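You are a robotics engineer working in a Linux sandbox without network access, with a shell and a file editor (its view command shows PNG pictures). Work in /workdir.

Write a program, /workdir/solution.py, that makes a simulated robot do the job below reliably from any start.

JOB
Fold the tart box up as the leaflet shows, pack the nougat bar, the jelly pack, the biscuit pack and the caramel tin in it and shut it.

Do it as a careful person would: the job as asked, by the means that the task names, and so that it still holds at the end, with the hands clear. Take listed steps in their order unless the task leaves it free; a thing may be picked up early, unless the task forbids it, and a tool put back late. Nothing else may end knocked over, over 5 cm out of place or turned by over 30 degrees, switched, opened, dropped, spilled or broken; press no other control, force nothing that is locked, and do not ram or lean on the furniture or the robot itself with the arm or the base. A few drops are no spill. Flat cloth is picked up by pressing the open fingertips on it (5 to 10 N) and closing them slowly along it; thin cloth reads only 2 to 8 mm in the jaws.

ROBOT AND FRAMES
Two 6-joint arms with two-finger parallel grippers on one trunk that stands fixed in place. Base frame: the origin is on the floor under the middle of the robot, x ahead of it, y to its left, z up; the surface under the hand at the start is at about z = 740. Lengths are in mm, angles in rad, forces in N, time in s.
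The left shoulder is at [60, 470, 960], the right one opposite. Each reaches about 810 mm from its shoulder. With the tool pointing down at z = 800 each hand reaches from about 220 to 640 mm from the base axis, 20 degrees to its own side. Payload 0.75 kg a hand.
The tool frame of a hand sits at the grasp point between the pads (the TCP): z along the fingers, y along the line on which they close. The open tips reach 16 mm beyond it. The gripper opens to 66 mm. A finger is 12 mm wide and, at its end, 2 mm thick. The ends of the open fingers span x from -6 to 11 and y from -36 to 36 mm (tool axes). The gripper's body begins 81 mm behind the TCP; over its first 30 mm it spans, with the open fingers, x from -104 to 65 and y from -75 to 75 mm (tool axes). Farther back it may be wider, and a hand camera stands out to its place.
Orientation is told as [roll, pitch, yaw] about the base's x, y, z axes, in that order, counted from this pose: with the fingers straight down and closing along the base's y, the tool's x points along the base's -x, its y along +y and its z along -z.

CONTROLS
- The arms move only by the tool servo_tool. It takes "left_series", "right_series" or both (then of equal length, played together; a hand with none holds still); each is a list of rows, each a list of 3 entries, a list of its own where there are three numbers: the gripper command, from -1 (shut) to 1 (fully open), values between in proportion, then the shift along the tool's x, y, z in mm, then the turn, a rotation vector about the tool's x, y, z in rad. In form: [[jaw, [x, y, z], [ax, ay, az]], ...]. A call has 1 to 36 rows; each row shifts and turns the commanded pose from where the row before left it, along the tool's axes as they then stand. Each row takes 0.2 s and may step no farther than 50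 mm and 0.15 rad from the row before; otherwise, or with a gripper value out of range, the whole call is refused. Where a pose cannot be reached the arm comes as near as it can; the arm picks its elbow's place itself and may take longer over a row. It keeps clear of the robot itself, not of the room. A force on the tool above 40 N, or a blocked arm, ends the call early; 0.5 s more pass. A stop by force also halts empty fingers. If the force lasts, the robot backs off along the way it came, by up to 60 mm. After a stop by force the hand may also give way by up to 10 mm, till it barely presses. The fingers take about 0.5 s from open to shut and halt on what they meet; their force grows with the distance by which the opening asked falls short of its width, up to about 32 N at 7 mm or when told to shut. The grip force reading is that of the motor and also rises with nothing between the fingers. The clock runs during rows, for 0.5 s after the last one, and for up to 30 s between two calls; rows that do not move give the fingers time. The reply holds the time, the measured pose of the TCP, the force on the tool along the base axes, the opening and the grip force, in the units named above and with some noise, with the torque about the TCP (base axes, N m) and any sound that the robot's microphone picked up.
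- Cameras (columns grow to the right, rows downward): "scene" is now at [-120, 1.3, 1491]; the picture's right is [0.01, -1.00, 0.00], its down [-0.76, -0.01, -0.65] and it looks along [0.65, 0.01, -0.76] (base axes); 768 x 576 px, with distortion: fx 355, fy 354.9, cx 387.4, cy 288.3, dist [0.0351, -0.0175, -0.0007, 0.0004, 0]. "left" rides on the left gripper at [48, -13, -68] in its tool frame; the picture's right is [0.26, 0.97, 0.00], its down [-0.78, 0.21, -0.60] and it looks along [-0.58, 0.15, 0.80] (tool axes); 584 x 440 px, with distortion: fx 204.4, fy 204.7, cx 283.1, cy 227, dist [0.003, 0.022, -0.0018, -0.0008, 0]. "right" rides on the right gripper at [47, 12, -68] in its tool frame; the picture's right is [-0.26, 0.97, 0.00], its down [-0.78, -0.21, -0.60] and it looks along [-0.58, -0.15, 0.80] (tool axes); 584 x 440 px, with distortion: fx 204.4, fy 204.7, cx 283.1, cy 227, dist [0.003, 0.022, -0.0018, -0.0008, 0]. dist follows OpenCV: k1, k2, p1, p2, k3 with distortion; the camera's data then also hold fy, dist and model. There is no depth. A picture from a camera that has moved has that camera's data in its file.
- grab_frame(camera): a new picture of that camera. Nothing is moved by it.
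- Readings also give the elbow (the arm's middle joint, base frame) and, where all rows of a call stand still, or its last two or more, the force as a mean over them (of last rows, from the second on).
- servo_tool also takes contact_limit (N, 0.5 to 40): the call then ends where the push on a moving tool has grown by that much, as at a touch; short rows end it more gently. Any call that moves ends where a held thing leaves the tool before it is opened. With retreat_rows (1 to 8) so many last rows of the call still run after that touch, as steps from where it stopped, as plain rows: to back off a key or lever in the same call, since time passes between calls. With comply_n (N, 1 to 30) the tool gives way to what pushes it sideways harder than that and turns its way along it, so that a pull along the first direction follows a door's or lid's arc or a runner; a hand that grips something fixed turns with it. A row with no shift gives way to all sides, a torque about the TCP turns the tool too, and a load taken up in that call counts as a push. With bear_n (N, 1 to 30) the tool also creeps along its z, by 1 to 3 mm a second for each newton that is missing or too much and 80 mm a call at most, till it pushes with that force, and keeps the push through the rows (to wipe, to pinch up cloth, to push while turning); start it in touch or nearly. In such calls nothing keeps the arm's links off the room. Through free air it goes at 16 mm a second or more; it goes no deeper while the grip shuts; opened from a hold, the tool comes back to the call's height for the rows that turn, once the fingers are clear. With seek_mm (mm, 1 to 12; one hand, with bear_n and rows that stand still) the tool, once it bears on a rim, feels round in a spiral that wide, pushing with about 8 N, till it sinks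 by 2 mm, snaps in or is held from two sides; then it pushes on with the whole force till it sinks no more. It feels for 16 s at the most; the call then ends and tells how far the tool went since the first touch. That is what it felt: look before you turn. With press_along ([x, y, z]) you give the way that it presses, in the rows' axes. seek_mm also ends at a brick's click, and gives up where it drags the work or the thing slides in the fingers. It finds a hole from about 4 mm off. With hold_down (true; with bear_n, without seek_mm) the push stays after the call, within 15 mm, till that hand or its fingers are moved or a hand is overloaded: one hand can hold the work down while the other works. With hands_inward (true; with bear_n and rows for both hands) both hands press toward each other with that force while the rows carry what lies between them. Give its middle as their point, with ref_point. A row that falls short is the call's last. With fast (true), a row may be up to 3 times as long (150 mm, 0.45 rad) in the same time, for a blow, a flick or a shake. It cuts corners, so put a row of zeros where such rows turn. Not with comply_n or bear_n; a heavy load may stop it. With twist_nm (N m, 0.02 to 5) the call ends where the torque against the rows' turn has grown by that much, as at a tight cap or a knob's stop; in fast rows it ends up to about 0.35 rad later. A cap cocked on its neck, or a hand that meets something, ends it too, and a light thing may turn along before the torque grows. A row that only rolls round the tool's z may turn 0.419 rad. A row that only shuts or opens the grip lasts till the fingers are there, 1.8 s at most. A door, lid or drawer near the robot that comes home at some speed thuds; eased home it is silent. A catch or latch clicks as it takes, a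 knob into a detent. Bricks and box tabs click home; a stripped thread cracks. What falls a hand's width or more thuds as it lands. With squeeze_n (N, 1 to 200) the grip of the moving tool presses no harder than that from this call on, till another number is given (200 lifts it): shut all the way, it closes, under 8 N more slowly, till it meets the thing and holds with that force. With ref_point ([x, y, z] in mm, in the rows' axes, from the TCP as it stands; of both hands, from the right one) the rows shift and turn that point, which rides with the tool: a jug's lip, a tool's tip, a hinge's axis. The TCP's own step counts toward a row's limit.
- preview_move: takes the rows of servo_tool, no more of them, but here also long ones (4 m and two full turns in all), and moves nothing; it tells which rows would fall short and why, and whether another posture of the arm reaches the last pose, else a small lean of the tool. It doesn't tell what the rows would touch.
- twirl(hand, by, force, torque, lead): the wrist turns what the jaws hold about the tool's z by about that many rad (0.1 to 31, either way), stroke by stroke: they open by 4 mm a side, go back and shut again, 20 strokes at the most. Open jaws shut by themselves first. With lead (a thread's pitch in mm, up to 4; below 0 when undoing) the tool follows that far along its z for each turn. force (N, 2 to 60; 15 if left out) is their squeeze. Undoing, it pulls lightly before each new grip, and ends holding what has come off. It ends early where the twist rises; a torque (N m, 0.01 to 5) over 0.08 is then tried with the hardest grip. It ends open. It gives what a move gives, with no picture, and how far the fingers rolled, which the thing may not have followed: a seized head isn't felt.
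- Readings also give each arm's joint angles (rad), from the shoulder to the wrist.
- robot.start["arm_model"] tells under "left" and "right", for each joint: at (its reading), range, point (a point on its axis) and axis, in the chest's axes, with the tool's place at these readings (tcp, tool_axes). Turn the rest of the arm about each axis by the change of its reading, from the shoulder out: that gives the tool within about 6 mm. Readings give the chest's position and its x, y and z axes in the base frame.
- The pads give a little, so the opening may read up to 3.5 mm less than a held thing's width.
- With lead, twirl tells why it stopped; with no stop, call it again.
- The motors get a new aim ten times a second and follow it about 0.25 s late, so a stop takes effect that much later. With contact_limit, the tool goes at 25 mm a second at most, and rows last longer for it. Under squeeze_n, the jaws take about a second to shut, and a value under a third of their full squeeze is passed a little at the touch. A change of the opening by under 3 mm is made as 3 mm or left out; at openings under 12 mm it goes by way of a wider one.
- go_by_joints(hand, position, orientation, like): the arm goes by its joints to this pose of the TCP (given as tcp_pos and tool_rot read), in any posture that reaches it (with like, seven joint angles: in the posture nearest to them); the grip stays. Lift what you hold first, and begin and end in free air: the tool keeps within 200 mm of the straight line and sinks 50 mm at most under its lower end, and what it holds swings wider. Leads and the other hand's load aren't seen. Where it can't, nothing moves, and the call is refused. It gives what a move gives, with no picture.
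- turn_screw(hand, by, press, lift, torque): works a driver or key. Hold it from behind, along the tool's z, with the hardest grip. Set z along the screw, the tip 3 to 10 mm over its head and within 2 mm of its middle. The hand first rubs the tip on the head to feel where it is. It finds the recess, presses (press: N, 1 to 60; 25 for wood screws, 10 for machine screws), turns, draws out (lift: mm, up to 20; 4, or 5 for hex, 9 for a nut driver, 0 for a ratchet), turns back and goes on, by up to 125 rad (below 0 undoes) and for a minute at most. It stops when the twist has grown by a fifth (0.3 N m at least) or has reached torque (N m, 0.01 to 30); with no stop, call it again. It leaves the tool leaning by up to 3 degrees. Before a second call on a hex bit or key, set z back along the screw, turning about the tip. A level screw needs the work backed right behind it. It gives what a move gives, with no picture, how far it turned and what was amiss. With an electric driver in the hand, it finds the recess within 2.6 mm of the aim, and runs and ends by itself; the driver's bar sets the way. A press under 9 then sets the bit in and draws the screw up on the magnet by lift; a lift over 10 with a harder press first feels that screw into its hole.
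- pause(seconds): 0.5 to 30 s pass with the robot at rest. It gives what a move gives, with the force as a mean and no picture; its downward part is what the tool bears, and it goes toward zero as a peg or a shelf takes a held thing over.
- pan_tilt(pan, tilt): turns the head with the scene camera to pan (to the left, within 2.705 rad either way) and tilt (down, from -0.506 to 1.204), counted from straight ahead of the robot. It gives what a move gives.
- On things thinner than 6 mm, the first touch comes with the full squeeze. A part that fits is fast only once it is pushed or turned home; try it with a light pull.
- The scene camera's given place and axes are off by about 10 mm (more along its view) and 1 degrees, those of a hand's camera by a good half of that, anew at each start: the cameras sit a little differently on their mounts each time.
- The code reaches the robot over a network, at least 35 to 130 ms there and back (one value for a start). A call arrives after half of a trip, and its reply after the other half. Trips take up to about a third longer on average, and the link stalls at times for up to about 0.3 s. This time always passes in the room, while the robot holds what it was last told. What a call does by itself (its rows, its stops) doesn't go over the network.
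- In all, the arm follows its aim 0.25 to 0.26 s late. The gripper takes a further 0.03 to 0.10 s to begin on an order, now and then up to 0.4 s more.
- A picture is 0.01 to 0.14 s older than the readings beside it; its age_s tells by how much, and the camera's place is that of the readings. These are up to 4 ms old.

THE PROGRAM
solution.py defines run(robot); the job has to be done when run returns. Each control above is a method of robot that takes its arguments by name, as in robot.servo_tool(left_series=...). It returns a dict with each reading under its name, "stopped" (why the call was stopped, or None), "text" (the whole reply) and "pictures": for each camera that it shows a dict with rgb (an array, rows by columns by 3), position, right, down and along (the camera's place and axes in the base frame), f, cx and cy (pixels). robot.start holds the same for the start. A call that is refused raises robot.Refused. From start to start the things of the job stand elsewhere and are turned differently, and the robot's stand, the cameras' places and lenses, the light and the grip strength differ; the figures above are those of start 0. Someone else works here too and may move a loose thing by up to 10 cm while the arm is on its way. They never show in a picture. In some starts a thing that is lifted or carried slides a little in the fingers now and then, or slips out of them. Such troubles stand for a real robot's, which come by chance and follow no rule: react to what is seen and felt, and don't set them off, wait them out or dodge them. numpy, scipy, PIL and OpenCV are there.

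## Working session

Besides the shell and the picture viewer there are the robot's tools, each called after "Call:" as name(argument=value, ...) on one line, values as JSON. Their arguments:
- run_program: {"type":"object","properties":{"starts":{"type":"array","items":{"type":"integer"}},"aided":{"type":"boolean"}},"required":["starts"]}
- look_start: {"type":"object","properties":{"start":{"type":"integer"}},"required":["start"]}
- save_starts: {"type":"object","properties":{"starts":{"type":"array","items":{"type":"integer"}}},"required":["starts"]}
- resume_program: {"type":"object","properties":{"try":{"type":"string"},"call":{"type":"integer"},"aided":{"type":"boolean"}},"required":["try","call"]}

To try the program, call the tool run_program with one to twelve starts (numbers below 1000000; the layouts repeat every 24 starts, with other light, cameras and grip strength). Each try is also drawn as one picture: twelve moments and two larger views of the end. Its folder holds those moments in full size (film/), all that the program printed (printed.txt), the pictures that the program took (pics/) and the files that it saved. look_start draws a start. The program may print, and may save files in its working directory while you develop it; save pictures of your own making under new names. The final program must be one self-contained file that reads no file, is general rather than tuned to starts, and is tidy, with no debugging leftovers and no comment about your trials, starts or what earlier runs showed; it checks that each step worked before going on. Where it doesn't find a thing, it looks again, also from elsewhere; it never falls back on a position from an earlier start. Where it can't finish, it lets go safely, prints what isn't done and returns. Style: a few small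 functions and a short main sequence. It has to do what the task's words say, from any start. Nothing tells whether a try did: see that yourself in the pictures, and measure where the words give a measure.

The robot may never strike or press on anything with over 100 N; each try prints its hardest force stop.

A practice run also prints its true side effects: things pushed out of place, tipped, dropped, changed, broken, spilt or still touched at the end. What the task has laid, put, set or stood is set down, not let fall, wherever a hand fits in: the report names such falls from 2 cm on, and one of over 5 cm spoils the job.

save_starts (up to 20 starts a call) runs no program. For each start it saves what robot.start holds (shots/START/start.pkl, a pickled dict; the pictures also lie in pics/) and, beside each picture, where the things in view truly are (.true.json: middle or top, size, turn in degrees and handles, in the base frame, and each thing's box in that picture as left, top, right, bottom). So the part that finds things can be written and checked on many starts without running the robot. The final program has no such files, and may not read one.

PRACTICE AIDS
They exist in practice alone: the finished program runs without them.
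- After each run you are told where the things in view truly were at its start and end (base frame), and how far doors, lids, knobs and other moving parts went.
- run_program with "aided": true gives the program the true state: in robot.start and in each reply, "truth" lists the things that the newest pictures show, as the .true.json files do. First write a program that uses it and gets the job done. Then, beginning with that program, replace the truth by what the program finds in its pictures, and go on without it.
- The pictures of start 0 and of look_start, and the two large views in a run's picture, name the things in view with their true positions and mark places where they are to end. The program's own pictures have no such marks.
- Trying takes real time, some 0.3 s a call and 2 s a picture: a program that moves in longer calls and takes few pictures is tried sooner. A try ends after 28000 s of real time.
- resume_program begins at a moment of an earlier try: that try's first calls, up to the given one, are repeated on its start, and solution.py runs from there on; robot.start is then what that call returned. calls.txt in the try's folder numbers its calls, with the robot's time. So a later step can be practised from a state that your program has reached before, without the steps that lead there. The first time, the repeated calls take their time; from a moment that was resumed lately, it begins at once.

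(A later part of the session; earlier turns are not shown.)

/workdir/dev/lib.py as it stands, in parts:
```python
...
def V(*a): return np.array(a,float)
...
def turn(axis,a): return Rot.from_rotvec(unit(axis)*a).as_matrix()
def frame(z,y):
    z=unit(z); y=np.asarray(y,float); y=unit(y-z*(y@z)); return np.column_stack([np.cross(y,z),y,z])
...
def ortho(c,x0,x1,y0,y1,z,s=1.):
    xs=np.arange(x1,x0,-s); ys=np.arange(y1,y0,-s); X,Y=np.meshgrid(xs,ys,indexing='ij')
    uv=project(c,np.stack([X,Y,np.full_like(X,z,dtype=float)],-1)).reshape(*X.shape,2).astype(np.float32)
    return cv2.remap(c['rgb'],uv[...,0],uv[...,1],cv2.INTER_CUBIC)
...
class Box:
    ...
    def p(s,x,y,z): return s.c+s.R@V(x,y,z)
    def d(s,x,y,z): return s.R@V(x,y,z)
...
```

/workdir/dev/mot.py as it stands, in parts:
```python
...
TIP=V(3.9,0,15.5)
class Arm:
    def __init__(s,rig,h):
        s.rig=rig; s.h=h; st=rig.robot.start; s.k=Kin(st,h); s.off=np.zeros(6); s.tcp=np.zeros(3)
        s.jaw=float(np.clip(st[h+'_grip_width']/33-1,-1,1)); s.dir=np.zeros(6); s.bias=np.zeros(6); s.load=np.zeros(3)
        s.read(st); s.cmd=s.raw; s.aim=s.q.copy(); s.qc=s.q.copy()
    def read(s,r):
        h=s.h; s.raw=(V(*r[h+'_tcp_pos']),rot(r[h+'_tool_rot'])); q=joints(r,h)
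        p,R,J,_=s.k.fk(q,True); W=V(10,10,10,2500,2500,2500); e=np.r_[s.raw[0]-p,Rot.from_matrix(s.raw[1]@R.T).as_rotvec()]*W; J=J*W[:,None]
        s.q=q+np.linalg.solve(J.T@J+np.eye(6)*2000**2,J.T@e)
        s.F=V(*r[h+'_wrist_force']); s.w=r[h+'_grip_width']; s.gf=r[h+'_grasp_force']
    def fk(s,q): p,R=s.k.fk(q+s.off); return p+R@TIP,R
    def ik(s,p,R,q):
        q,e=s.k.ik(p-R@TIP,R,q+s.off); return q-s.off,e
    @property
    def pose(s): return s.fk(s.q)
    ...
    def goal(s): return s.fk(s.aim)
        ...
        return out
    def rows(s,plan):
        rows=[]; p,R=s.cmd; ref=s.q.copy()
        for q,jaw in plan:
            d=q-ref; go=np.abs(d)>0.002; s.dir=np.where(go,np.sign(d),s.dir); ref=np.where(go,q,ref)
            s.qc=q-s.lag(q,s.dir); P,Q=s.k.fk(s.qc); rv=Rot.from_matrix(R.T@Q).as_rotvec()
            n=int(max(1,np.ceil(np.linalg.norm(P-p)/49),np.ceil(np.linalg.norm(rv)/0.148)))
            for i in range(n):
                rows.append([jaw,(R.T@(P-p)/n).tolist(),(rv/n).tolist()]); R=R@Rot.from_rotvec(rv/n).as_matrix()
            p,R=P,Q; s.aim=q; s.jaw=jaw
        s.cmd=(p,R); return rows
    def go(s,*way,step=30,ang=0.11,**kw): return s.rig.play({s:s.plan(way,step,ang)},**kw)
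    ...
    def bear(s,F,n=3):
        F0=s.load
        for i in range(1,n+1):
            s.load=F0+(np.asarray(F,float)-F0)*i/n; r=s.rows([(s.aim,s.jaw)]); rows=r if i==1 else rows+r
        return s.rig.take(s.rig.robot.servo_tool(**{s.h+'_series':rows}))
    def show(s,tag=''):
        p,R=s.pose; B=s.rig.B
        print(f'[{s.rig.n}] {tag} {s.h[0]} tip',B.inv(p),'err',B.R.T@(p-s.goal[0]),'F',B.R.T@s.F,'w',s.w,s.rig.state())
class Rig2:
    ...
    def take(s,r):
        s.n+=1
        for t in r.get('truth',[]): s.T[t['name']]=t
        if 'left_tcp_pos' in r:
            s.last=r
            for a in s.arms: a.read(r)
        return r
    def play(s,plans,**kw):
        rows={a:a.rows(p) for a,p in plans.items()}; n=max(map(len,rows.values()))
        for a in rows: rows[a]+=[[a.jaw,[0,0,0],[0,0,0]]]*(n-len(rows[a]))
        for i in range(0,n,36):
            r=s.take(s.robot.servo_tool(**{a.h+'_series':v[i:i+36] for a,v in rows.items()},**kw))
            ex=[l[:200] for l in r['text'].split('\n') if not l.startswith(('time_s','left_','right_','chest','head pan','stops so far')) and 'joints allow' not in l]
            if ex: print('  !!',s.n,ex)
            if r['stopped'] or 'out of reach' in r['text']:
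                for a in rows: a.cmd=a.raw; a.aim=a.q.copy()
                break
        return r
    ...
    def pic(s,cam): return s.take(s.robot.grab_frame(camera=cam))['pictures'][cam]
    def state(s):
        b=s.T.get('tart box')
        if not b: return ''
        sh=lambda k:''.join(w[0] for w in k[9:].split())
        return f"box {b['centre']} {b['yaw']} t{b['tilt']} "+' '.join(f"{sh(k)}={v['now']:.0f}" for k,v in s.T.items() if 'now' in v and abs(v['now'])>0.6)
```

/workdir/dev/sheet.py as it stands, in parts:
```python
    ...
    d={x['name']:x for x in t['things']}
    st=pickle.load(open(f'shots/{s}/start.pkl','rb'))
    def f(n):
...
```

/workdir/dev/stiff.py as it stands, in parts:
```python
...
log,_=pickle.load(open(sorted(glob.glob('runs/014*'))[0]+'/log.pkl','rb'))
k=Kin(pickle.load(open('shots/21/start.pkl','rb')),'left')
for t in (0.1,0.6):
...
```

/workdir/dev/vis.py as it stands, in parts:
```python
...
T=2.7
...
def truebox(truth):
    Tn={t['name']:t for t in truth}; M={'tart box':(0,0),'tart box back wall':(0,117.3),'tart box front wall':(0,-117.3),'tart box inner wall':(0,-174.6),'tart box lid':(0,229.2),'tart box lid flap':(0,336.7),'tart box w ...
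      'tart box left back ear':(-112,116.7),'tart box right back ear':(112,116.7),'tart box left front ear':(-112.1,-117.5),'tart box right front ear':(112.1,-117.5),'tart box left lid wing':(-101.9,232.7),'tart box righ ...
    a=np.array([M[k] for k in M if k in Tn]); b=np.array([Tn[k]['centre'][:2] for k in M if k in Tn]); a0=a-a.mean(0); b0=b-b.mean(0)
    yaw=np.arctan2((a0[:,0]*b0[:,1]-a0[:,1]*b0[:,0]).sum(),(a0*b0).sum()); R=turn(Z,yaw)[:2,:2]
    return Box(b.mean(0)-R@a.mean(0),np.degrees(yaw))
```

View /workdir/view/a.png

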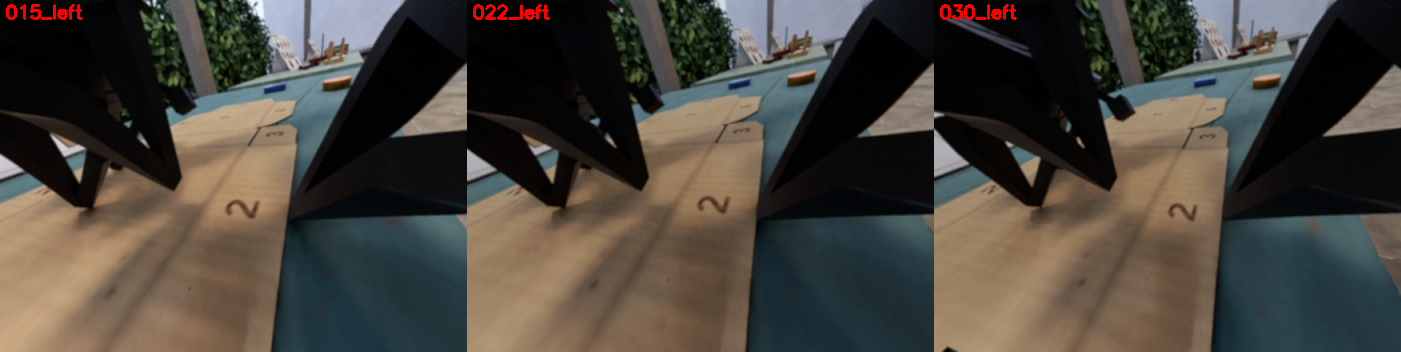

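View /workdir/runs/015_start21/film.png

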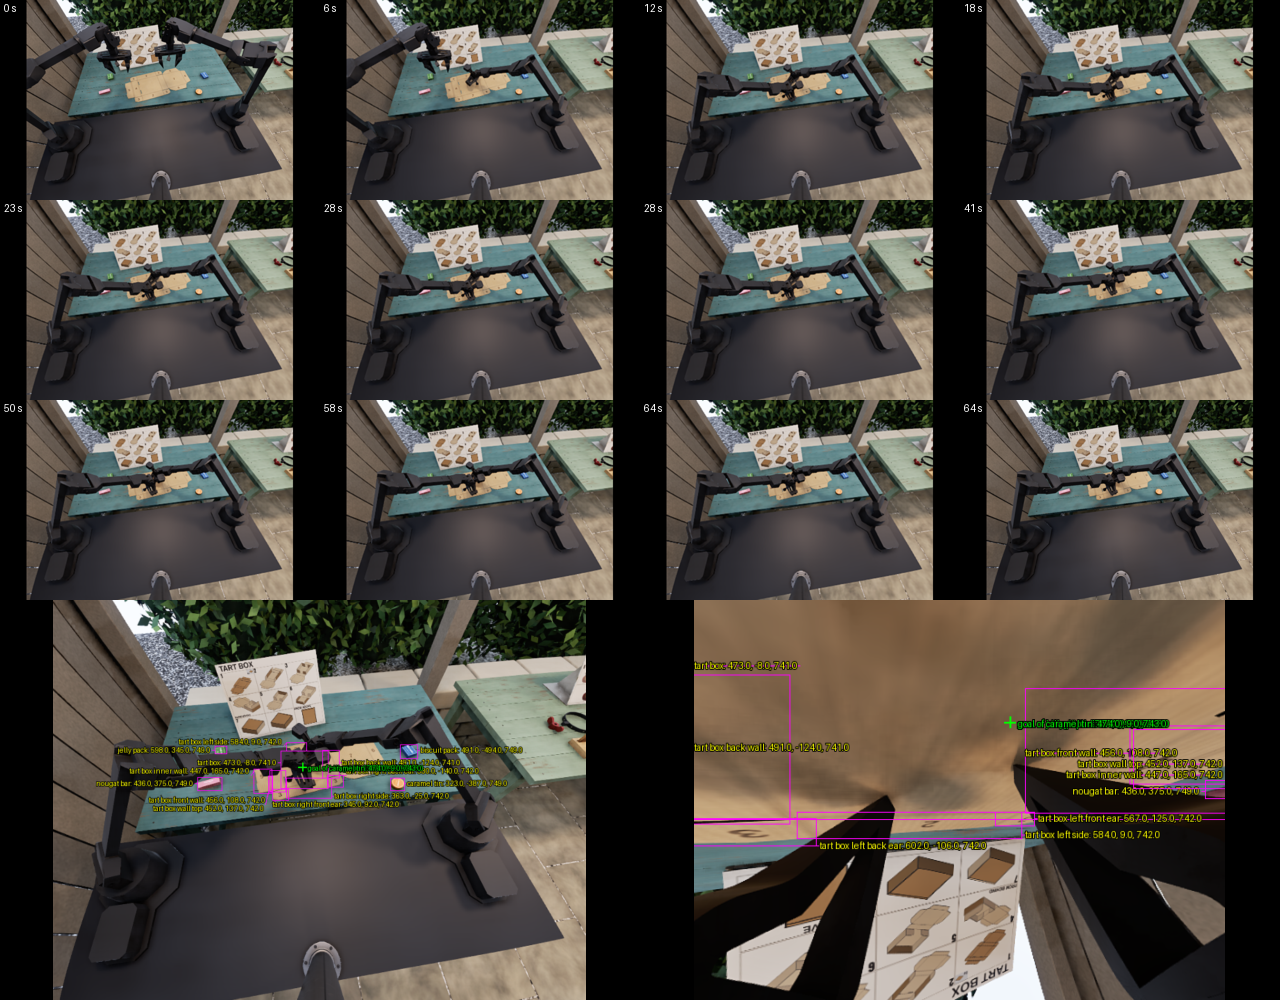

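```bash
cd /workdir; python3 - <<'EOF'
s=open('dev/mot.py').read()
s=s.replace("s.tcp=np.zeros(3)","s.tip=TIP.copy()")
s=s.replace("return p+R@TIP,R","return p+R@s.tip,R").replace("s.k.ik(p-R@TIP,R","s.k.ik(p-R@s.tip,R")
s=s.replace("'F',B.R.T@s.F,'w',s.w,s.rig.state())","'rot %.1f'%np.degrees(Rot.from_matrix(R@s.goal[1].T).magnitude()),'F',B.R.T@s.F,'w',s.w,s.rig.state())")
s=s.replace("""f"box {b['centre']} {b['yaw']} t{b['tilt']} \"""","""f"box {b['centre'][0]:.0f},{b['centre'][1]:.0f},{b['centre'][2]:.0f} {b['yaw']:.0f} t{b['tilt']} \"""")
open('dev/mot.py','w').write(s)
EOF
cat > solution.py <<'EOF'
import sys; sys.path.insert(0,'/workdir/dev')
from mot import *
from vis import truebox
def run(robot):
    g=Rig2(robot); B=g.B=truebox(robot.start['truth']); L,Rr=g.left,g.right
    X=pickle.load(open('/workdir/dev/calib.pkl','rb'))
    L.off=X[21,'left'][0][:6]; Rr.off=X[21,'right'][0][:6]
    P=B.p(-20,55,2.7); R=frame(B.d(0,-0.64,-0.77),B.d(1,0,0))
    if R[:,0]@Z>0: R=R@turn(Z,np.pi)
    Rr.go((P+Z*80,R,1),(P+Z*14,R)); Rr.go((P+Z*3,R),step=3); Rr.bear(-Z*20,5); Rr.show()
    R=frame(B.d(-0.3,0.45,-0.84),B.d(1,0,0))
    if R[:,0]@Z>0: R=R@turn(Z,np.pi)
    L.tip=V(8,33*np.sign(R[:,1]@B.d(1,0,0)),15.5)
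    y=-40
    L.go((B.p(150,y,100),R,1),(B.p(148,y,12),R)); L.go((B.p(146,y,0),R),step=3); L.show()
    L.go((B.p(138,y,0),R),step=3); L.show()
    L.bear(B.d(-8,0,0),3); L.show('push')
    g.pic('left'); g.pic('right')
    for a in (3,6,10,14,20,30,45,60,75,90,110,130,150):
        t=np.radians(a); L.load=-B.d(np.cos(t),0,np.sin(t))*(8 if a<40 else 3)
        L.go((B.p(86.5+51.5*np.cos(t),y,51.5*np.sin(t)),R),step=2); L.show(f'{a}')
        if a in(14,45): g.pic('left'); g.pic('right')
    L.load=0*Z
    L.go((B.p(60,y,70),R),(B.p(100,y,80),R),step=10); L.show('away')
    for i in range(2): g.take(robot.pause(seconds=5)); print(g.state())
EOF
```

```text
(no output)
```

Call:
run_program(starts=[21], aided=true)

```text
start 21: the program ran to its end; ended at 54 s after 29 calls; force stops 0; side effects: tart box is still touched; picture: runs/016_start21/film.png
truly, at the start (base frame, mm): tart box middle [459.0, 6.0, 741.0], turned -170.0 degrees; nougat bar middle [436.0, 375.0, 749.0], turned -77.0 degrees; tart box inside top [459.0, 4.0, 743.0], turned -170.0 degrees; jelly pack middle [598.0, 345.0, 749.0], turned -168.0 degrees; biscuit pack middle [491.0, -494.0, 749.0], turned -168.0 degrees; caramel tin middle [323.0, -387.0, 749.0], turned 152.0 degrees; tart box right back ear middle [368.0, -128.0, 741.0], turned to 0.0 degrees (shut 90.0, open 0.0); tart box right front ear middle [328.0, 102.0, 741.0], turned to -0.0 degrees (shut 90.0, open 0.0); tart box right side middle [348.0, -13.0, 741.0], turned to 0.0 degrees (shut 90.0, open 0.0); tart box wall top middle [434.0, 150.0, 741.0], turned to -0.0 degrees (shut 90.0, open 0.0); tart box inner wall middle [429.0, 178.0, 741.0], turned to 0.0 degrees (shut 90.0, open 0.0); tart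 box front wall middle [439.0, 121.0, 741.0], turned to -0.0 degrees (shut 90.0, open 0.0); tart box right lid wing middle [398.0, -241.0, 741.0], turned to 0.0 degrees (shut 90.0, open 0.0); tart box back wall middle [479.0, -110.0, 741.0], turned to -0.0 degrees (shut 90.0, open 0.0); tart box lid middle [498.0, -220.0, 741.0], turned to 0.0 degrees (shut 90.0, open 0.0); tart box left front ear middle [549.0, 141.0, 741.0], turned to -0.0 degrees (shut 90.0, open 0.0)
truly, at the end (base frame, mm): tart box middle [460.0, 4.0, 741.0], turned -171.0 degrees; nougat bar middle [436.0, 375.0, 749.0], turned -77.0 degrees; tart box inside top [460.0, 2.0, 743.0], turned -171.0 degrees; jelly pack middle [598.0, 345.0, 749.0], turned -168.0 degrees; biscuit pack middle [491.0, -494.0, 749.0], turned -168.0 degrees; caramel tin middle [323.0, -387.0, 749.0], turned 152.0 degrees; tart box back wall middle [478.0, -112.0, 741.0], turned to 0.0 degrees (shut 90.0, open 0.0); tart box left back ear middle [589.0, -94.0, 742.0], turned to 0.0 degrees (shut 90.0, open 0.0); tart box left side middle [571.0, 22.0, 742.0], turned to 0.0 degrees (shut 90.0, open 0.0); tart box right side middle [349.0, -13.0, 742.0], turned to 0.0 degrees (shut 90.0, open 0.0); tart box right front ear middle [331.0, 103.0, 742.0], turned to 0.0 degrees (shut 90.0, open 0.0); tart box right back ear middle [367.0, -129.0, 742.0], turned to 0.0 degrees (shut 90.0, open 0.0); tart box front wall middle [442.0, 120.0, 742.0], turned to 0.0 degrees (shut 90.0, open 0.0); tart box wall top middle [437.0, 149.0, 742.0], turned to -0.0 degrees (shut 90.0, open 0.0); tart box lid middle [495.0, -222.0, 741.0], turned to -0.0 degrees (shut 90.0, open 0.0); tart box inner wall middle [433.0, 177.0, 742.0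], turned to -0.0 degrees (shut 90.0, open 0.0)
truly, parts that move: tart box right back ear turns from 90 (shut) to 0 (open) degrees: 0 at the start, 0 to 0 on the way, 0 at the end; tart box right front ear turns from 90 (shut) to 0 (open) degrees: -0 at the start, -0 to -0 on the way, 0 at the end; tart box right side turns from 90 (shut) to 0 (open) degrees: 0 at the start, 0 to 0 on the way, 0 at the end; tart box wall top turns from 90 (shut) to 0 (open) degrees: -0 at the start, -0 to -0 on the way, -0 at the end; tart box inner wall turns from 90 (shut) to 0 (open) degrees: 0 at the start, 0 to 0 on the way, -0 at the end; tart box front wall turns from 90 (shut) to 0 (open) degrees: -0 at the start, -0 to 0.1 on the way, 0 at the end; tart box right lid wing turns from 90 (shut) to 0 (open) degrees: 0 at the start, 0 to 0 on the way, 0 at the end; tart box back wall turns from 90 (shut) to 0 (open) degrees: -0 at the start, -0 to -0 on the way, 0 at the end
[3]  r tip [-20.4  56.    3.5] err [-0.4  1.  -2.2] rot 0.4 F [-3.5 -4.2 19.5] w 65.8 box 458,6,741 -170 t0 
[5]  l tip [144.1 -38.4   1.3] err [-1.9  1.6  1.3] rot 0.4 F [ 2.7 -6.2  6.3] w 66.0 box 458,5,741 -170 t0 
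[6]  l tip [139.2 -36.9   1.5] err [1.2 3.1 1.5] rot 0.4 F [ 4.2 -7.2  6.3] w 66.0 box 458,5,741 -170 t0 
[7] push l tip [135.6 -38.6   1.3] err [-2.4  1.4  1.3] rot 0.4 F [ 5.5 -0.3  2.7] w 66.0 box 459,5,742 -171 t0 
[10] 3 l tip [125.5 -42.1   6.3] err [-12.5  -2.1   3.6] rot 1.0 F [-2.1  7.8 -6.7] w 66.0 box 460,5,741 -171 t0 
[11] 6 l tip [124.8 -43.5   7.2] err [-12.9  -3.5   1.8] rot 1.3 F [-3.   5.6 -6.3] w 66.0 box 460,5,741 -171 t0 
[12] 10 l tip [125.  -44.    9.7] err [-12.2  -4.    0.8] rot 1.3 F [-2.6  4.5 -6. ] w 66.0 box 460,5,741 -171 t0 
[13] 14 l tip [125.5 -45.2  11.1] err [-11.   -5.2  -1.4] rot 1.3 F [-1.6  3.  -6.1] w 66.0 box 460,4,741 -171 t0 
[16] 20 l tip [123.2 -46.   14.9] err [-11.7  -6.   -2.7] rot 1.2 F [-0.3  4.1 -6. ] w 66.0 box 460,4,741 -171 t0 
[17] 30 l tip [119.8 -44.6  23.3] err [-11.3  -4.6  -2.4] rot 1.4 F [-0.1  0.3 -5.1] w 66.0 box 460,4,741 -171 t0 
[18] 45 l tip [120.4 -41.3  34.6] err [-2.6 -1.3 -1.8] rot 0.3 F [ 0.9 -2.3 -4.9] w 66.0 box 460,4,741 -171 t0 
[21] 60 l tip [110.4 -41.7  42.2] err [-1.8 -1.7 -2.4] rot 0.3 F [ 0.5 -1.5 -5.2] w 66.0 box 460,4,741 -171 t0 
[22] 75 l tip [ 99.8 -41.4  47.4] err [-0.1 -1.4 -2.3] rot 0.2 F [ 1.1 -3.4 -5.4] w 66.0 box 460,4,741 -171 t0 
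[23] 90 l tip [ 88.4 -42.4  46. ] err [ 1.9 -2.4 -5.5] rot 0.7 F [ 4.1 -9.3  2.2] w 66.0 box 460,4,741 -171 t0 
[24] 110 l tip [ 72.4 -41.   43.2] err [ 3.5 -0.9 -5.2] rot 1.0 F [ 5.  -9.3  2.2] w 66.0 box 460,4,741 -171 t0 
[25] 130 l tip [ 59.2 -40.5  33.7] err [ 5.8 -0.5 -5.7] rot 0.9 F [ 4.6 -7.9  2.6] w 66.0 box 460,4,741 -171 t0 
[26] 150 l tip [ 48.6 -38.5  22. ] err [ 6.7  1.5 -3.8] rot 0.9 F [ 4.9 -7.9  2.6] w 66.0 box 460,4,741 -171 t0 
[27] away l tip [ 98.5 -36.8  80.9] err [-1.5  3.2  0.9] rot 0.6 F [-5.2  9.7 -3.2] w 66.0 box 460,4,741 -171 t0 
box 460,4,741 -171 t0 
box 460,4,741 -171 t0
```

```bash
cd /workdir; python3 - <<'EOF'
import sys; sys.path.insert(0,'dev')
from vis import *
st=pickle.load(open('shots/21/start.pkl','rb')); c=st['pictures']['scene']
im=ortho(c,150,700,-400,400,740,1.)
for x in range(200,700,50): cv2.line(im,(0,700-x),(15,700-x),(255,255,0),1); cv2.putText(im,str(x),(16,704-x),0,.4,(255,255,0))
cv2.imwrite('view/a.png',im[...,::-1])
EOF
```

```text
(no output)
```

View /workdir/view/a.png

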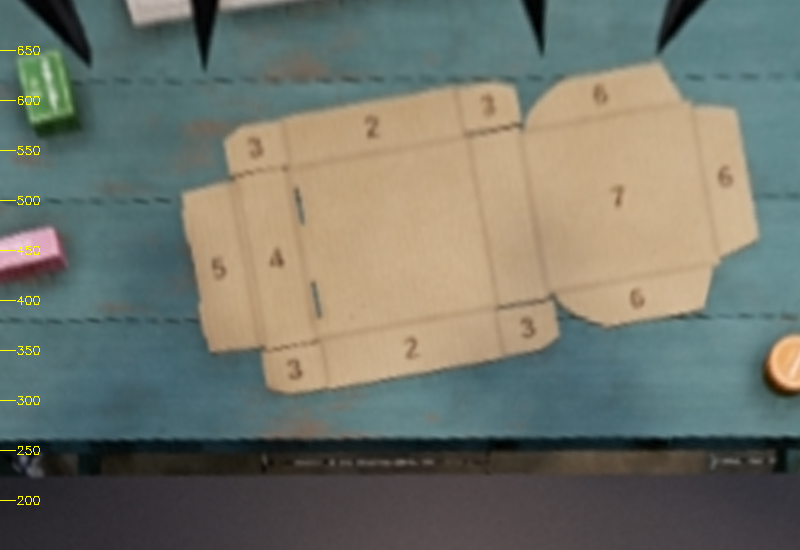

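```bash
cd /workdir; python3 - <<'EOF'
import sys; sys.path.insert(0,'dev')
from vis import *
ims=[]
for s in range(24):
    st=pickle.load(open(f'shots/{s}/start.pkl','rb')); c=st['pictures']['scene']
    im=ortho(c,150,780,-600,600,740,3.)
    for x in range(200,800,100): cv2.line(im,(0,(780-x)//3),(15,(780-x)//3),(255,255,0),1)
    cv2.putText(im,str(s),(18,20),0,.7,(255,255,0),2); ims.append(im)
cv2.imwrite('view/a.png',np.vstack([np.hstack(ims[i:i+4]) for i in range(0,24,4)])[...,::-1])
EOF
```

```text
(no output)
```

View /workdir/view/a.png

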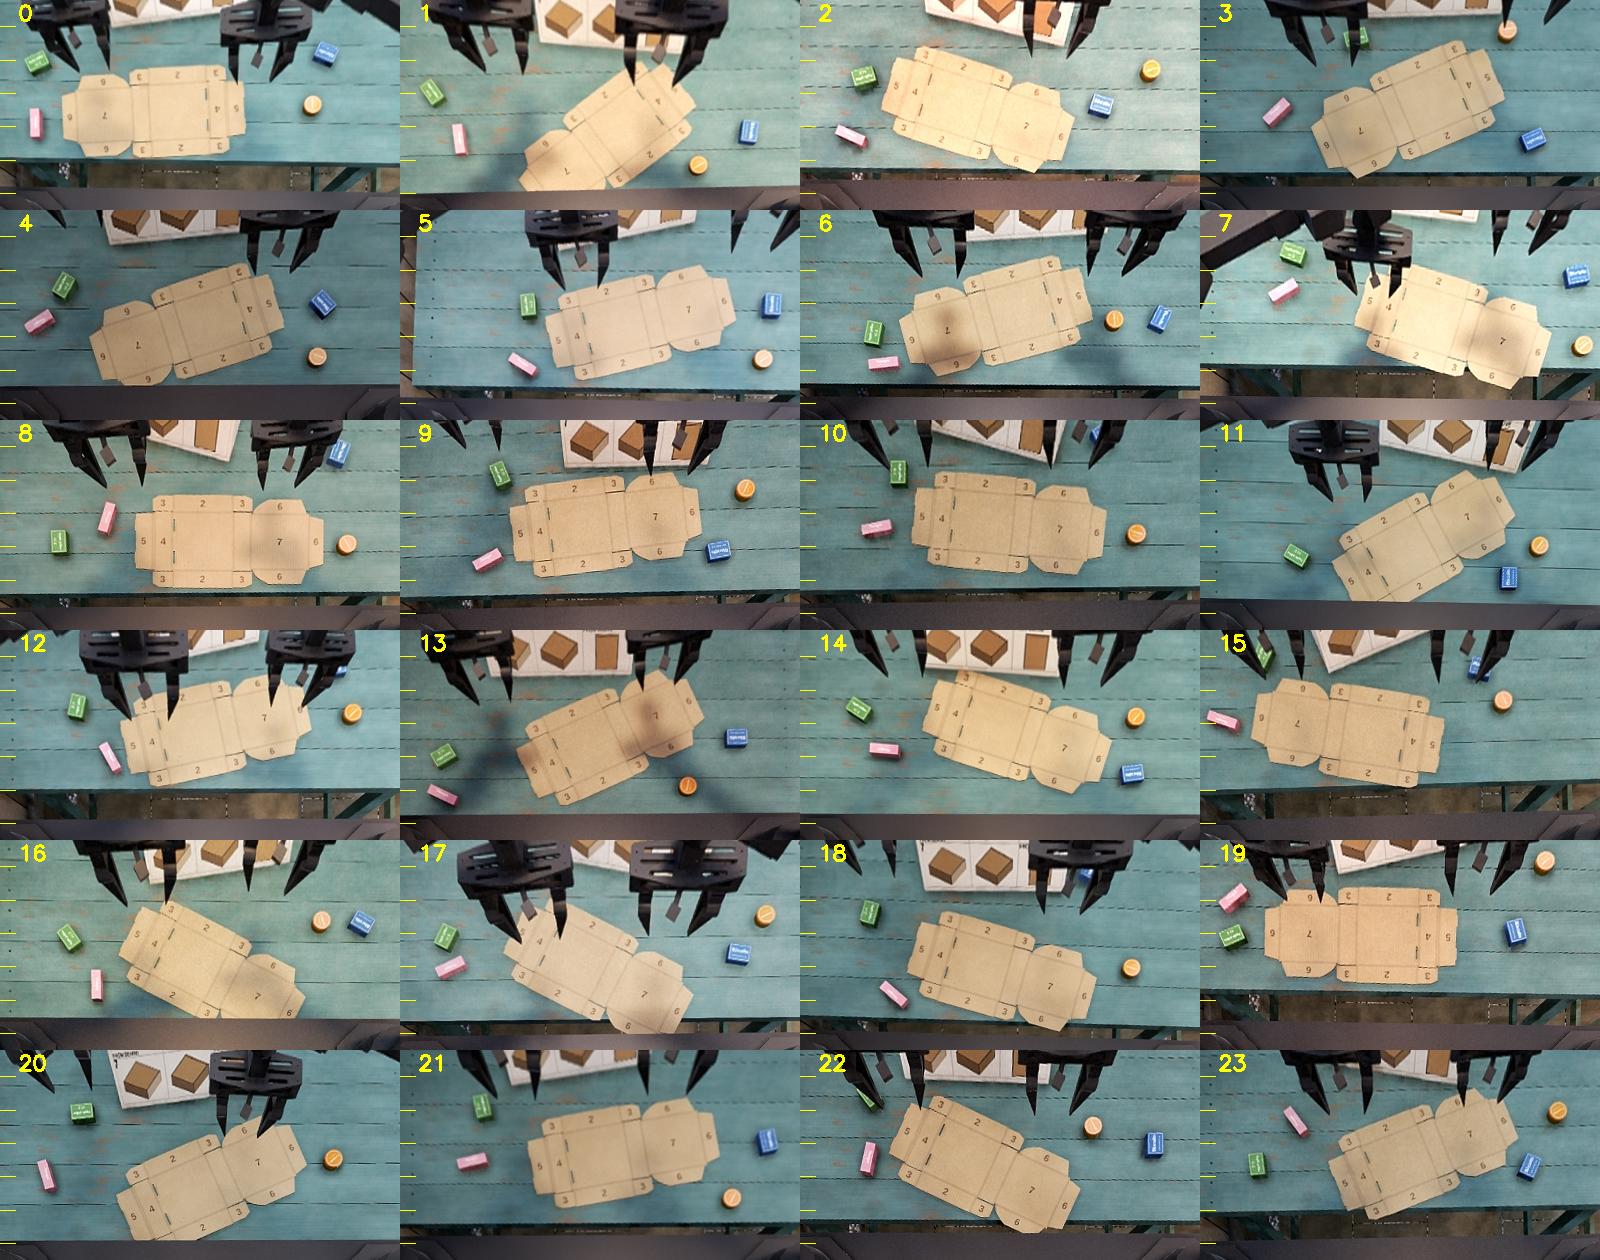

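```bash
cd /workdir; cat > solution.py <<'EOF'
import sys; sys.path.insert(0,'/workdir/dev')
from mot import *
from vis import truebox
def fr(z,y):
    R=frame(z,y)
    return R@turn(Z,np.pi) if R[:,0]@Z>0 else R
def run(robot):
    g=Rig2(robot); B=g.B=truebox(robot.start['truth']); H,F=g.left,g.right
    print(B.c,B.R[:,0])
    P=B.p(20,55,2.7); R=fr(B.d(0,-0.64,-0.77),B.d(1,0,0))
    H.go((P+Z*80,R,1),(P+Z*25,R)); H.go((P-Z*20,R),step=3,contact_limit=6); H.show()
    P=H.pose[0]; H.go((P,R)); H.bear(-Z*10,3); H.go((P-V(62,0,0),R),step=5); H.bear(-Z*15,2); H.show('dragged')
    g.pic('scene'); B=g.B=truebox(list(g.T.values())); B.c[:2]=g.T['tart box']['centre'][:2]; B.R=turn(Z,np.radians(g.T['tart box']['yaw']))
    R=fr(B.d(0.5,0.4,-0.77),B.d(1,0,0)); y=-40
    F.go((B.p(-160,y,100),R,-1),(B.p(-160,y,-14),R),(B.p(-130,y,-14),R),step=15); F.show()
    arc=lambda a,r=42,o=4:(B.p(-86.5-r*np.cos(np.radians(a))-o*np.sin(np.radians(a)),y,3+r*np.sin(np.radians(a))-o*np.cos(np.radians(a))),R)
    lo=-15
    for top in (10,20,40,60,90,120,150):
        F.go(*[arc(a) for a in np.arange(lo,top+1,5)],step=5); F.show(f'at {top}')
        if top in(40,120): g.pic('right'); g.pic('scene')
        F.go(*[arc(a) for a in np.arange(top,max(-15,top-75)-1,-5)],step=5); F.show(f'  back'); lo=max(-15,top-75)
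    for i in range(3): g.take(robot.pause(seconds=10)); print(g.state())
EOF
```

```text
(no output)
```

Call:
run_program(starts=[19], aided=true)

```text
start 19: the program ran to its end; ended at 62 s after 29 calls; force stops 0; side effects: none; picture: runs/017_start19/film.png
truly, at the start (base frame, mm): tart box middle [470.0, 46.0, 741.0], turned -1.0 degrees; nougat bar middle [563.0, 490.0, 749.0], turned -50.0 degrees; tart box inside top [470.0, 48.0, 743.0], turned -1.0 degrees; jelly pack middle [452.0, 492.0, 749.0], turned 114.0 degrees; biscuit pack middle [479.0, -322.0, 749.0], turned -164.0 degrees; caramel tin middle [675.0, -399.0, 749.0], turned 127.0 degrees; tart box left back ear middle [359.0, 164.0, 741.0], turned to 0.0 degrees (shut 90.0, open 0.0); tart box left lid wing middle [370.0, 280.0, 741.0], turned to 0.0 degrees (shut 90.0, open 0.0); tart box back wall middle [471.0, 163.0, 741.0], turned to -0.0 degrees (shut 90.0, open 0.0); tart box lid middle [472.0, 275.0, 741.0], turned to 0.0 degrees (shut 90.0, open 0.0); tart box left side middle [358.0, 47.0, 741.0], turned to 0.0 degrees (shut 90.0, open 0.0); tart box left front ear middle [356.0, -70.0, 741.0], turned to -0.0 degrees (shut 90.0, open 0.0); tart box inner wall middle [468.0, -128.0, 741.0], turned to 0.0 degrees (shut 90.0, open 0.0); tart box wall top middle [468.0, -100.0, 741.0], turned to -0.0 degrees (shut 90.0, open 0.0); tart box lid flap middle [473.0, 383.0, 741.0], turned to 0.0 degrees (shut 90.0, open 0.0); tart box front wall middle [468.0, -71.0, 741.0], turned to -0.0 degrees (shut 90.0, open 0.0)
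truly, at the end (base frame, mm): tart box middle [435.0, 46.0, 742.0], turned -1.0 degrees; nougat bar middle [563.0, 490.0, 749.0], turned -50.0 degrees; tart box inside top [435.0, 47.0, 743.0], turned -1.0 degrees; jelly pack middle [452.0, 492.0, 749.0], turned 114.0 degrees; biscuit pack middle [479.0, -322.0, 749.0], turned -164.0 degrees; caramel tin middle [675.0, -399.0, 749.0], turned 127.0 degrees; tart box back wall middle [437.0, 163.0, 742.0], turned to 0.0 degrees (shut 90.0, open 0.0); tart box left side middle [322.0, 48.0, 742.0], turned to 0.0 degrees (shut 90.0, open 0.0); tart box left back ear middle [325.0, 165.0, 742.0], turned to 0.0 degrees (shut 90.0, open 0.0); tart box left front ear middle [320.0, -69.0, 742.0], turned to 0.0 degrees (shut 90.0, open 0.0); tart box right back ear middle [549.0, 160.0, 742.0], turned to 0.0 degrees (shut 90.0, open 0.0); tart box right side middle [547.0, 43.0, 742.0], turned to 0.0 degrees (shut 90.0, open 0.0); tart box lid middle [440.0, 275.0, 741.0], turned to -0.0 degrees (shut 90.0, open 0.0); tart box front wall middle [432.0, -72.0, 742.0], turned to 0.0 degrees (shut 90.0, open 0.0); tart box left lid wing middle [338.0, 280.0, 742.0], turned to 0.0 degrees (shut 90.0, open 0.0); tart box right lid wing middle [542.0, 276.0, 742.0], turned to 0.0 degrees (shut 90.0, open 0.0)
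truly, parts that move: tart box left back ear turns from 90 (shut) to 0 (open) degrees: 0 at the start, 0 to 0 on the way, 0 at the end; tart box left lid wing turns from 90 (shut) to 0 (open) degrees: 0 at the start, 0 to 0 on the way, 0 at the end; tart box back wall turns from 90 (shut) to 0 (open) degrees: -0 at the start, -0 to -0 on the way, 0 at the end; tart box lid turns from 90 (shut) to 0 (open) degrees: 0 at the start, 0 to 0 on the way, -0 at the end; tart box left side turns from 90 (shut) to 0 (open) degrees: 0 at the start, 0 to 0 on the way, 0 at the end; tart box left front ear turns from 90 (shut) to 0 (open) degrees: -0 at the start, -0 to -0 on the way, 0 at the end; tart box inner wall turns from 90 (shut) to 0 (open) degrees: 0 at the start, 0 to 0 on the way, 0 at the end; tart box wall top turns from 90 (shut) to 0 (open) degrees: -0 at the start, -0 to -0 on the way, -0 at the end
 -41.4   64.4] err [0. 0. 0.] rot 0.0 F [0.8 0.3 3.1] w 0.0 box 435,46,742 -1 t0 
  !! 16 ["right hand out of reach, approached as far as the arm can: row 1 (row 1: the arm would meet the robot's body; short by 8.0 mm and 0.0 rad)"]
[16]   back r tip [-158.9  -41.5   64.1] err [0. 0. 0.] rot 0.0 F [1.9 0.2 4.1] w 0.0 box 435,46,742 -1 t0 
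  !! 17 ["right hand out of reach, approached as far as the arm can: row 1 (row 1: the arm would meet the robot's body; short by 9.0 mm and 0.0 rad)"]
[17] at 60 r tip [-159.   -41.5   64. ] err [0. 0. 0.] rot 0.0 F [ 1.1 -0.2  3.8] w 0.0 box 435,46,742 -1 t0 
  !! 18 ["right hand out of reach, approached as far as the arm can: row 1 (row 1: the arm would meet the robot's body; short by 8.0 mm and 0.017 rad)"]
[18]   back r tip [-158.9  -41.6   63.9] err [0. 0. 0.] rot 0.0 F [1.7 0.4 3.8] w 0.0 box 435,46,742 -1 t0 
  !! 19 ["right hand out of reach, approached as far as the arm can: row 1 (row 1: the arm would meet the robot's body; short by 9.0 mm and 0.0 rad)"]
[19] at 90 r tip [-158.9  -41.6   63.9] err [0. 0. 0.] rot 0.0 F [ 0.5 -1.   4.5] w 0.0 box 435,46,742 -1 t0 
  !! 20 ["right hand out of reach, approached as far as the arm can: row 1 (row 1: the arm would meet the robot's body; short by 8.0 mm and 0.0 rad)"]
[20]   back r tip [-159.   -41.6   63.8] err [0. 0. 0.] rot 0.0 F [ 0.2 -0.7  5. ] w 0.0 box 435,46,742 -1 t0 
  !! 21 ["right hand out of reach, approached as far as the arm can: row 1 (row 1: the arm would meet the robot's body; short by 9.0 mm and 0.0 rad)"]
[21] at 120 r tip [-159.   -41.6   63.8] err [0. 0. 0.] rot 0.0 F [ 0.8 -1.6  4.7] w 0.0 box 435,46,742 -1 t0 
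  !! 24 ["right hand out of reach, approached as far as the arm can: row 1 (row 1: the arm would meet the robot's body; short by 7.0 mm and 0.0 rad)"]
[24]   back r tip [-159.1  -41.6   63.7] err [0. 0. 0.] rot 0.0 F [ 0.5 -0.1  5.2] w 0.0 box 435,46,742 -1 t0 
  !! 25 ["right hand out of reach, approached as far as the arm can: row 1 (row 1: the arm would meet the robot's body; short by 8.0 mm and 0.0 rad)"]
[25] at 150 r tip [-159.1  -41.6   63.7] err [0. 0. 0.] rot 0.0 F [ 1.5 -0.2  5.1] w 0.0 box 435,46,742 -1 t0 
  !! 26 ["right hand out of reach, approached as far as the arm can: row 1 (row 1: the arm would meet the robot's body; short by 8.0 mm and 0.0 rad)"]
[26]   back r tip [-159.1  -41.6   63.7] err [0. 0. 0.] rot 0.0 F [ 1.5 -0.9  4.4] w 0.0 box 435,46,742 -1 t0 
box 435,46,742 -1 t0 
box 435,46,742 -1 t0 
box 435,46,742 -1 t0
```

```bash
cd /workdir; head -9 runs/017_start19/printed.txt | cut -c1-220
```

```text
[469.7  46.1 740. ] [ 1. -0.  0.]
  !! 2 ["stopped in row 5 (left hand): the force on the tool changed by as much as was asked; the commanded pose now lies on the row's line, as far along as the tool got"]
[2]  l tip [20.8 54.4 18.7] err [0. 0. 0.] rot 0.0 F [ 0.3 -1.  -1.2] w 66.0 box 470,46,741 -1 t0 
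[6] dragged l tip [-45.1  59.5  13.1] err [-3.9  5.7 -5.6] rot 1.4 F [-1.9 -0.3 -0.7] w 66.0 box 435,46,742 -1 t0 
  !! 8 ["right hand out of reach, approached as far as the arm can: row 19 (row 19: the arm would meet the robot's body; short by 9.0 mm and 0.0 rad)"]
[8]  r tip [-158.5  -40.9   65.4] err [0. 0. 0.] rot 0.0 F [0.3 1.5 1.9] w 0.0 box 435,46,742 -1 t0 
  !! 9 ["right hand out of reach, approached as far as the arm can: row 1 (row 1: the arm would meet the robot's body; short by 9.0 mm and 0.0 rad)"]
[9] at 10 r tip [-158.6  -40.8   65.3] err [0. 0. 0.] rot 0.0 F [0.4 0.8 2.2] w 0.0 box 435,46,742 -1 t0 
  !! 10 ["right hand out of reach, approached as far as the arm can: row 1 (row 1: the arm would meet the robot's body; short by 8.0 mm and 0.0 rad)"]
```

```bash
cd /workdir; sed -i "s/={v\['now'\]:.0f}\"/={v['now']:.1f}\"/; s/abs(v\['now'\])>0.6/abs(v['now'])>0.15/" dev/mot.py
cat >> dev/mot.py <<'EOF'
def fr(z,y):
    R=frame(z,y)
    return R@turn(Z,np.pi) if R[:,0]@Z>0 else R
def setup(robot,s):
    from vis import truebox
    g=Rig2(robot); g.B=truebox(robot.start['truth']); X=pickle.load(open('/workdir/dev/calib.pkl','rb'))
    for a in g.arms: a.off=X[s,a.h][0][:6]
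    return g,g.B,g.left,g.right
def rebox(g):
    b=g.T['tart box']; g.B.c[:2]=b['centre'][:2]; g.B.R=turn(Z,np.radians(b['yaw']))
EOF
cat > solution.py <<'EOF'
import sys; sys.path.insert(0,'/workdir/dev')
from mot import *
def run(robot):
    g,B,L,Rr=setup(robot,21)
    P=B.p(0,55,2.7); R=fr(B.d(0,-0.64,-0.77),B.d(1,0,0))
    Rr.go((P+Z*80,R,1),(P+Z*14,R)); Rr.go((P+Z*3,R),step=3); Rr.bear(-Z*20,5); Rr.show(); g.pic('scene')
    R=fr(B.d(0,0.64,-0.77),B.d(1,0,0)); L.tip=V(8.7,0,15.5)
    L.go((B.p(0,-215,100),R,1),(B.p(0,-215,12),R)); L.go((B.p(0,-212,0),R),step=3); L.show()
    L.go((B.p(0,-203,0),R),step=3); L.show()
    for f in (3,6): L.bear(B.d(0,f,0),2); L.show('push')
    g.pic('left'); g.pic('scene')
    for z in (1,2,3,4,6,8,11,15,20,25,30):
        L.go((B.p(0,-92-np.sqrt(111**2-z*z),z),R),step=2); L.show(f'{z}')
        if z in(4,20): g.pic('left')
    L.load=0*Z
    L.go((B.p(0,-230,40),R),step=10); L.show('away')
    for i in range(2): g.take(robot.pause(seconds=5)); print(g.state())
EOF
```

```text
(no output)
```

Call:
run_program(starts=[21], aided=true)

```text
start 21: the program ran to its end; ended at 43 s after 27 calls; force stops 0; side effects: tart box is still touched; picture: runs/018_start21/film.png
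truly, at the start (base frame, mm): tart box middle [459.0, 6.0, 741.0], turned -170.0 degrees; nougat bar middle [436.0, 375.0, 749.0], turned -77.0 degrees; tart box inside top [459.0, 4.0, 743.0], turned -170.0 degrees; jelly pack middle [598.0, 345.0, 749.0], turned -168.0 degrees; biscuit pack middle [491.0, -494.0, 749.0], turned -168.0 degrees; caramel tin middle [323.0, -387.0, 749.0], turned 152.0 degrees; tart box right back ear middle [368.0, -128.0, 741.0], turned to 0.0 degrees (shut 90.0, open 0.0); tart box right front ear middle [328.0, 102.0, 741.0], turned to -0.0 degrees (shut 90.0, open 0.0); tart box right side middle [348.0, -13.0, 741.0], turned to 0.0 degrees (shut 90.0, open 0.0); tart box wall top middle [434.0, 150.0, 741.0], turned to -0.0 degrees (shut 90.0, open 0.0); tart box inner wall middle [429.0, 178.0, 741.0], turned to 0.0 degrees (shut 90.0, open 0.0); tart box front wall middle [439.0, 121.0, 741.0], turned to -0.0 degrees (shut 90.0, open 0.0); tart box right lid wing middle [398.0, -241.0, 741.0], turned to 0.0 degrees (shut 90.0, open 0.0); tart box back wall middle [479.0, -110.0, 741.0], turned to -0.0 degrees (shut 90.0, open 0.0); tart box lid middle [498.0, -220.0, 741.0], turned to 0.0 degrees (shut 90.0, open 0.0); tart box left front ear middle [549.0, 141.0, 741.0], turned to -0.0 degrees (shut 90.0, open 0.0)
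truly, at the end (base frame, mm): tart box middle [458.0, 4.0, 741.0], turned -170.0 degrees; nougat bar middle [436.0, 375.0, 749.0], turned -77.0 degrees; tart box inside top [459.0, 3.0, 743.0], turned -170.0 degrees; jelly pack middle [598.0, 345.0, 749.0], turned -168.0 degrees; biscuit pack middle [491.0, -494.0, 749.0], turned -168.0 degrees; caramel tin middle [323.0, -387.0, 749.0], turned 152.0 degrees; tart box back wall middle [478.0, -111.0, 742.0], turned to 0.0 degrees (shut 90.0, open 0.0); tart box inner wall middle [428.0, 176.0, 742.0], turned to -0.0 degrees (shut 90.0, open 0.0); tart box wall top middle [433.0, 148.0, 742.0], turned to -0.0 degrees (shut 90.0, open 0.0); tart box left back ear middle [589.0, -92.0, 742.0], turned to 0.0 degrees (shut 90.0, open 0.0); tart box left side middle [569.0, 23.0, 742.0], turned to 0.0 degrees (shut 90.0, open 0.0); tart box right back ear middle [368.0, -130.0, 742.0], turned to 0.0 degrees (shut 90.0, open 0.0); tart box front wall middle [438.0, 120.0, 742.0], turned to 0.0 degrees (shut 90.0, open 0.0); tart box right side middle [348.0, -15.0, 742.0], turned to 0.0 degrees (shut 90.0, open 0.0); tart box lid middle [498.0, -222.0, 742.0], turned to -0.0 degrees (shut 90.0, open 0.0); tart box right front ear middle [328.0, 101.0, 742.0], turned to 0.0 degrees (shut 90.0, open 0.0)
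truly, parts that move: tart box right back ear turns from 90 (shut) to 0 (open) degrees: 0 at the start, 0 to 0 on the way, 0 at the end; tart box right front ear turns from 90 (shut) to 0 (open) degrees: -0 at the start, -0 to -0 on the way, 0 at the end; tart box right side turns from 90 (shut) to 0 (open) degrees: 0 at the start, 0 to 0 on the way, 0 at the end; tart box wall top turns from 90 (shut) to 0 (open) degrees: -0 at the start, -0 to -0 on the way, -0 at the end; tart box inner wall turns from 90 (shut) to 0 (open) degrees: 0 at the start, 0 to 0 on the way, -0 at the end; tart box front wall turns from 90 (shut) to 0 (open) degrees: -0 at the start, -0 to -0 on the way, 0 at the end; tart box right lid wing turns from 90 (shut) to 0 (open) degrees: 0 at the start, 0 to 0 on the way, 0 at the end; tart box back wall turns from 90 (shut) to 0 (open) degrees: -0 at the start, -0 to -0 on the way, 0 at the end
[3]  r tip [-0.8 55.4  3.8] err [-0.8  0.4 -1.9] rot 0.5 F [-6.9 -5.8 18.9] w 66.0 box 459,6,741 -170 t0 
[6]  l tip [  -1.1 -208.9    1.7] err [-1.1  3.1  1.7] rot 0.6 F [ 6.2 -5.3  6.1] w 65.8 box 458,6,741 -170 t0 
[7]  l tip [  -4.  -203.6    1.9] err [-4.  -0.6  1.9] rot 0.8 F [  8.8 -12.2   9.8] w 65.5 box 459,5,741 -170 t0 
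[8] push l tip [  -4.2 -203.1    1.8] err [-4.2 -0.1  1.8] rot 0.9 F [-3.4 -7.6  9.4] w 65.8 box 459,5,741 -170 t0 
[9] push l tip [  -4.4 -202.9    1.8] err [-4.4  0.1  1.8] rot 1.0 F [-4.  -8.3  6.8] w 65.8 box 459,5,741 -170 t0 
[12] 1 l tip [  -2.9 -199.6    4.9] err [-2.9  3.4  3.9] rot 0.9 F [-8.3 -1.3 -5.1] w 65.5 box 458,4,741 -170 t0 
[13] 2 l tip [   1.5 -195.     5.6] err [1.5 8.  3.6] rot 0.8 F [-5.7  3.3 -6. ] w 66.0 box 458,4,741 -170 t0 
[14] 3 l tip [   2.4 -195.3    5.4] err [2.4 7.6 2.4] rot 0.7 F [-2.9  2.4 -5.2] w 66.0 box 458,4,741 -170 t0 
[15] 4 l tip [   2.6 -195.4    5.5] err [2.6 7.5 1.5] rot 0.7 F [-2.9  2.6 -5.5] w 66.0 box 458,4,741 -170 t0 
[17] 6 l tip [   2.6 -195.8    7.2] err [2.6 7.  1.2] rot 0.7 F [-2.5  2.7 -5.4] w 66.0 box 458,4,741 -170 t0 
[18] 8 l tip [   2.  -195.8    9.5] err [2.  7.  1.5] rot 0.6 F [-3.2  2.8 -6.1] w 66.0 box 458,4,741 -170 t0 
[19] 11 l tip [   1.3 -195.4   13.7] err [1.3 7.1 2.7] rot 0.7 F [-4.5  3.8 -7.2] w 66.0 box 458,4,741 -170 t0 
[20] 15 l tip [   0.9 -195.3   16.8] err [0.9 6.7 1.8] rot 0.7 F [-4.7  2.8 -6. ] w 66.0 box 458,4,741 -170 t0 
[21] 20 l tip [   0.7 -195.3   22.1] err [0.6 5.9 2.1] rot 0.7 F [-3.7  2.  -5.3] w 66.0 box 458,4,741 -170 t0 
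[23] 25 l tip [   0.3 -194.9   26.9] err [0.3 5.3 1.9] rot 0.7 F [-3.6  1.7 -7. ] w 66.0 box 458,4,741 -170 t0 
[24] 30 l tip [   1.2 -194.    30.4] err [1.2 4.9 0.4] rot 0.6 F [-3.3  1.6 -6.6] w 66.0 box 458,4,741 -170 t0 
[25] away l tip [  -0.7 -227.    39.9] err [-0.7  3.  -0.1] rot 0.6 F [-5.8  4.6 -5.9] w 66.0 box 458,4,741 -170 t0 
box 458,4,741 -170 t0 
box 458,4,741 -170 t0
```

```bash
cd /workdir; python3 - <<'EOF'
s=open('dev/mot.py').read()
s=s.replace("def rows(s,plan):","def rows(s,plan,fine=49):").replace("np.linalg.norm(P-p)/49)","np.linalg.norm(P-p)/fine)")
s=s.replace("def play(s,plans,**kw):","def play(s,plans,fine=49,**kw):").replace("rows={a:a.rows(p) for","rows={a:a.rows(p,fine) for")
open('dev/mot.py','w').write(s)
EOF
cat > solution.py <<'EOF'
import sys; sys.path.insert(0,'/workdir/dev')
from mot import *
def run(robot):
    g,B,L,Rr=setup(robot,21)
    P=B.p(0,55,2.7); R=fr(B.d(0,-0.64,-0.77),B.d(1,0,0))
    Rr.go((P+Z*80,R,1),(P+Z*14,R)); Rr.go((P+Z*3,R),step=3); Rr.bear(-Z*20,5); Rr.show(); g.pic('scene')
    R=frame(B.d(0,0.5,-0.87),B.d(0,1,0)); L.tip=V(3.9,-33,15.5)
    print(R,L.pose[1])
    L.go((B.p(0,-215,100),R,1),(B.p(0,-215,12),R)); L.go((B.p(0,-210,1),R),step=3); L.show()
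    L.go((B.p(0,-200,1),R),step=3); L.show()
    for f in (3,6): L.bear(B.d(0,f,0),2); L.show('push')
    g.pic('left'); g.pic('scene')
    for z in (2,3,4,6,8,11,15,20,25,30):
        L.go((B.p(0,-92-np.sqrt(108**2-z*z),z),R),step=2,fine=1); L.show(f'{z}')
        if z in(4,20): g.pic('left')
    L.load=0*Z
    L.go((B.p(0,-230,40),R),step=10); L.show('away')
    for i in range(2): g.take(robot.pause(seconds=5)); print(g.state())
EOF
```

```text
(no output)
```

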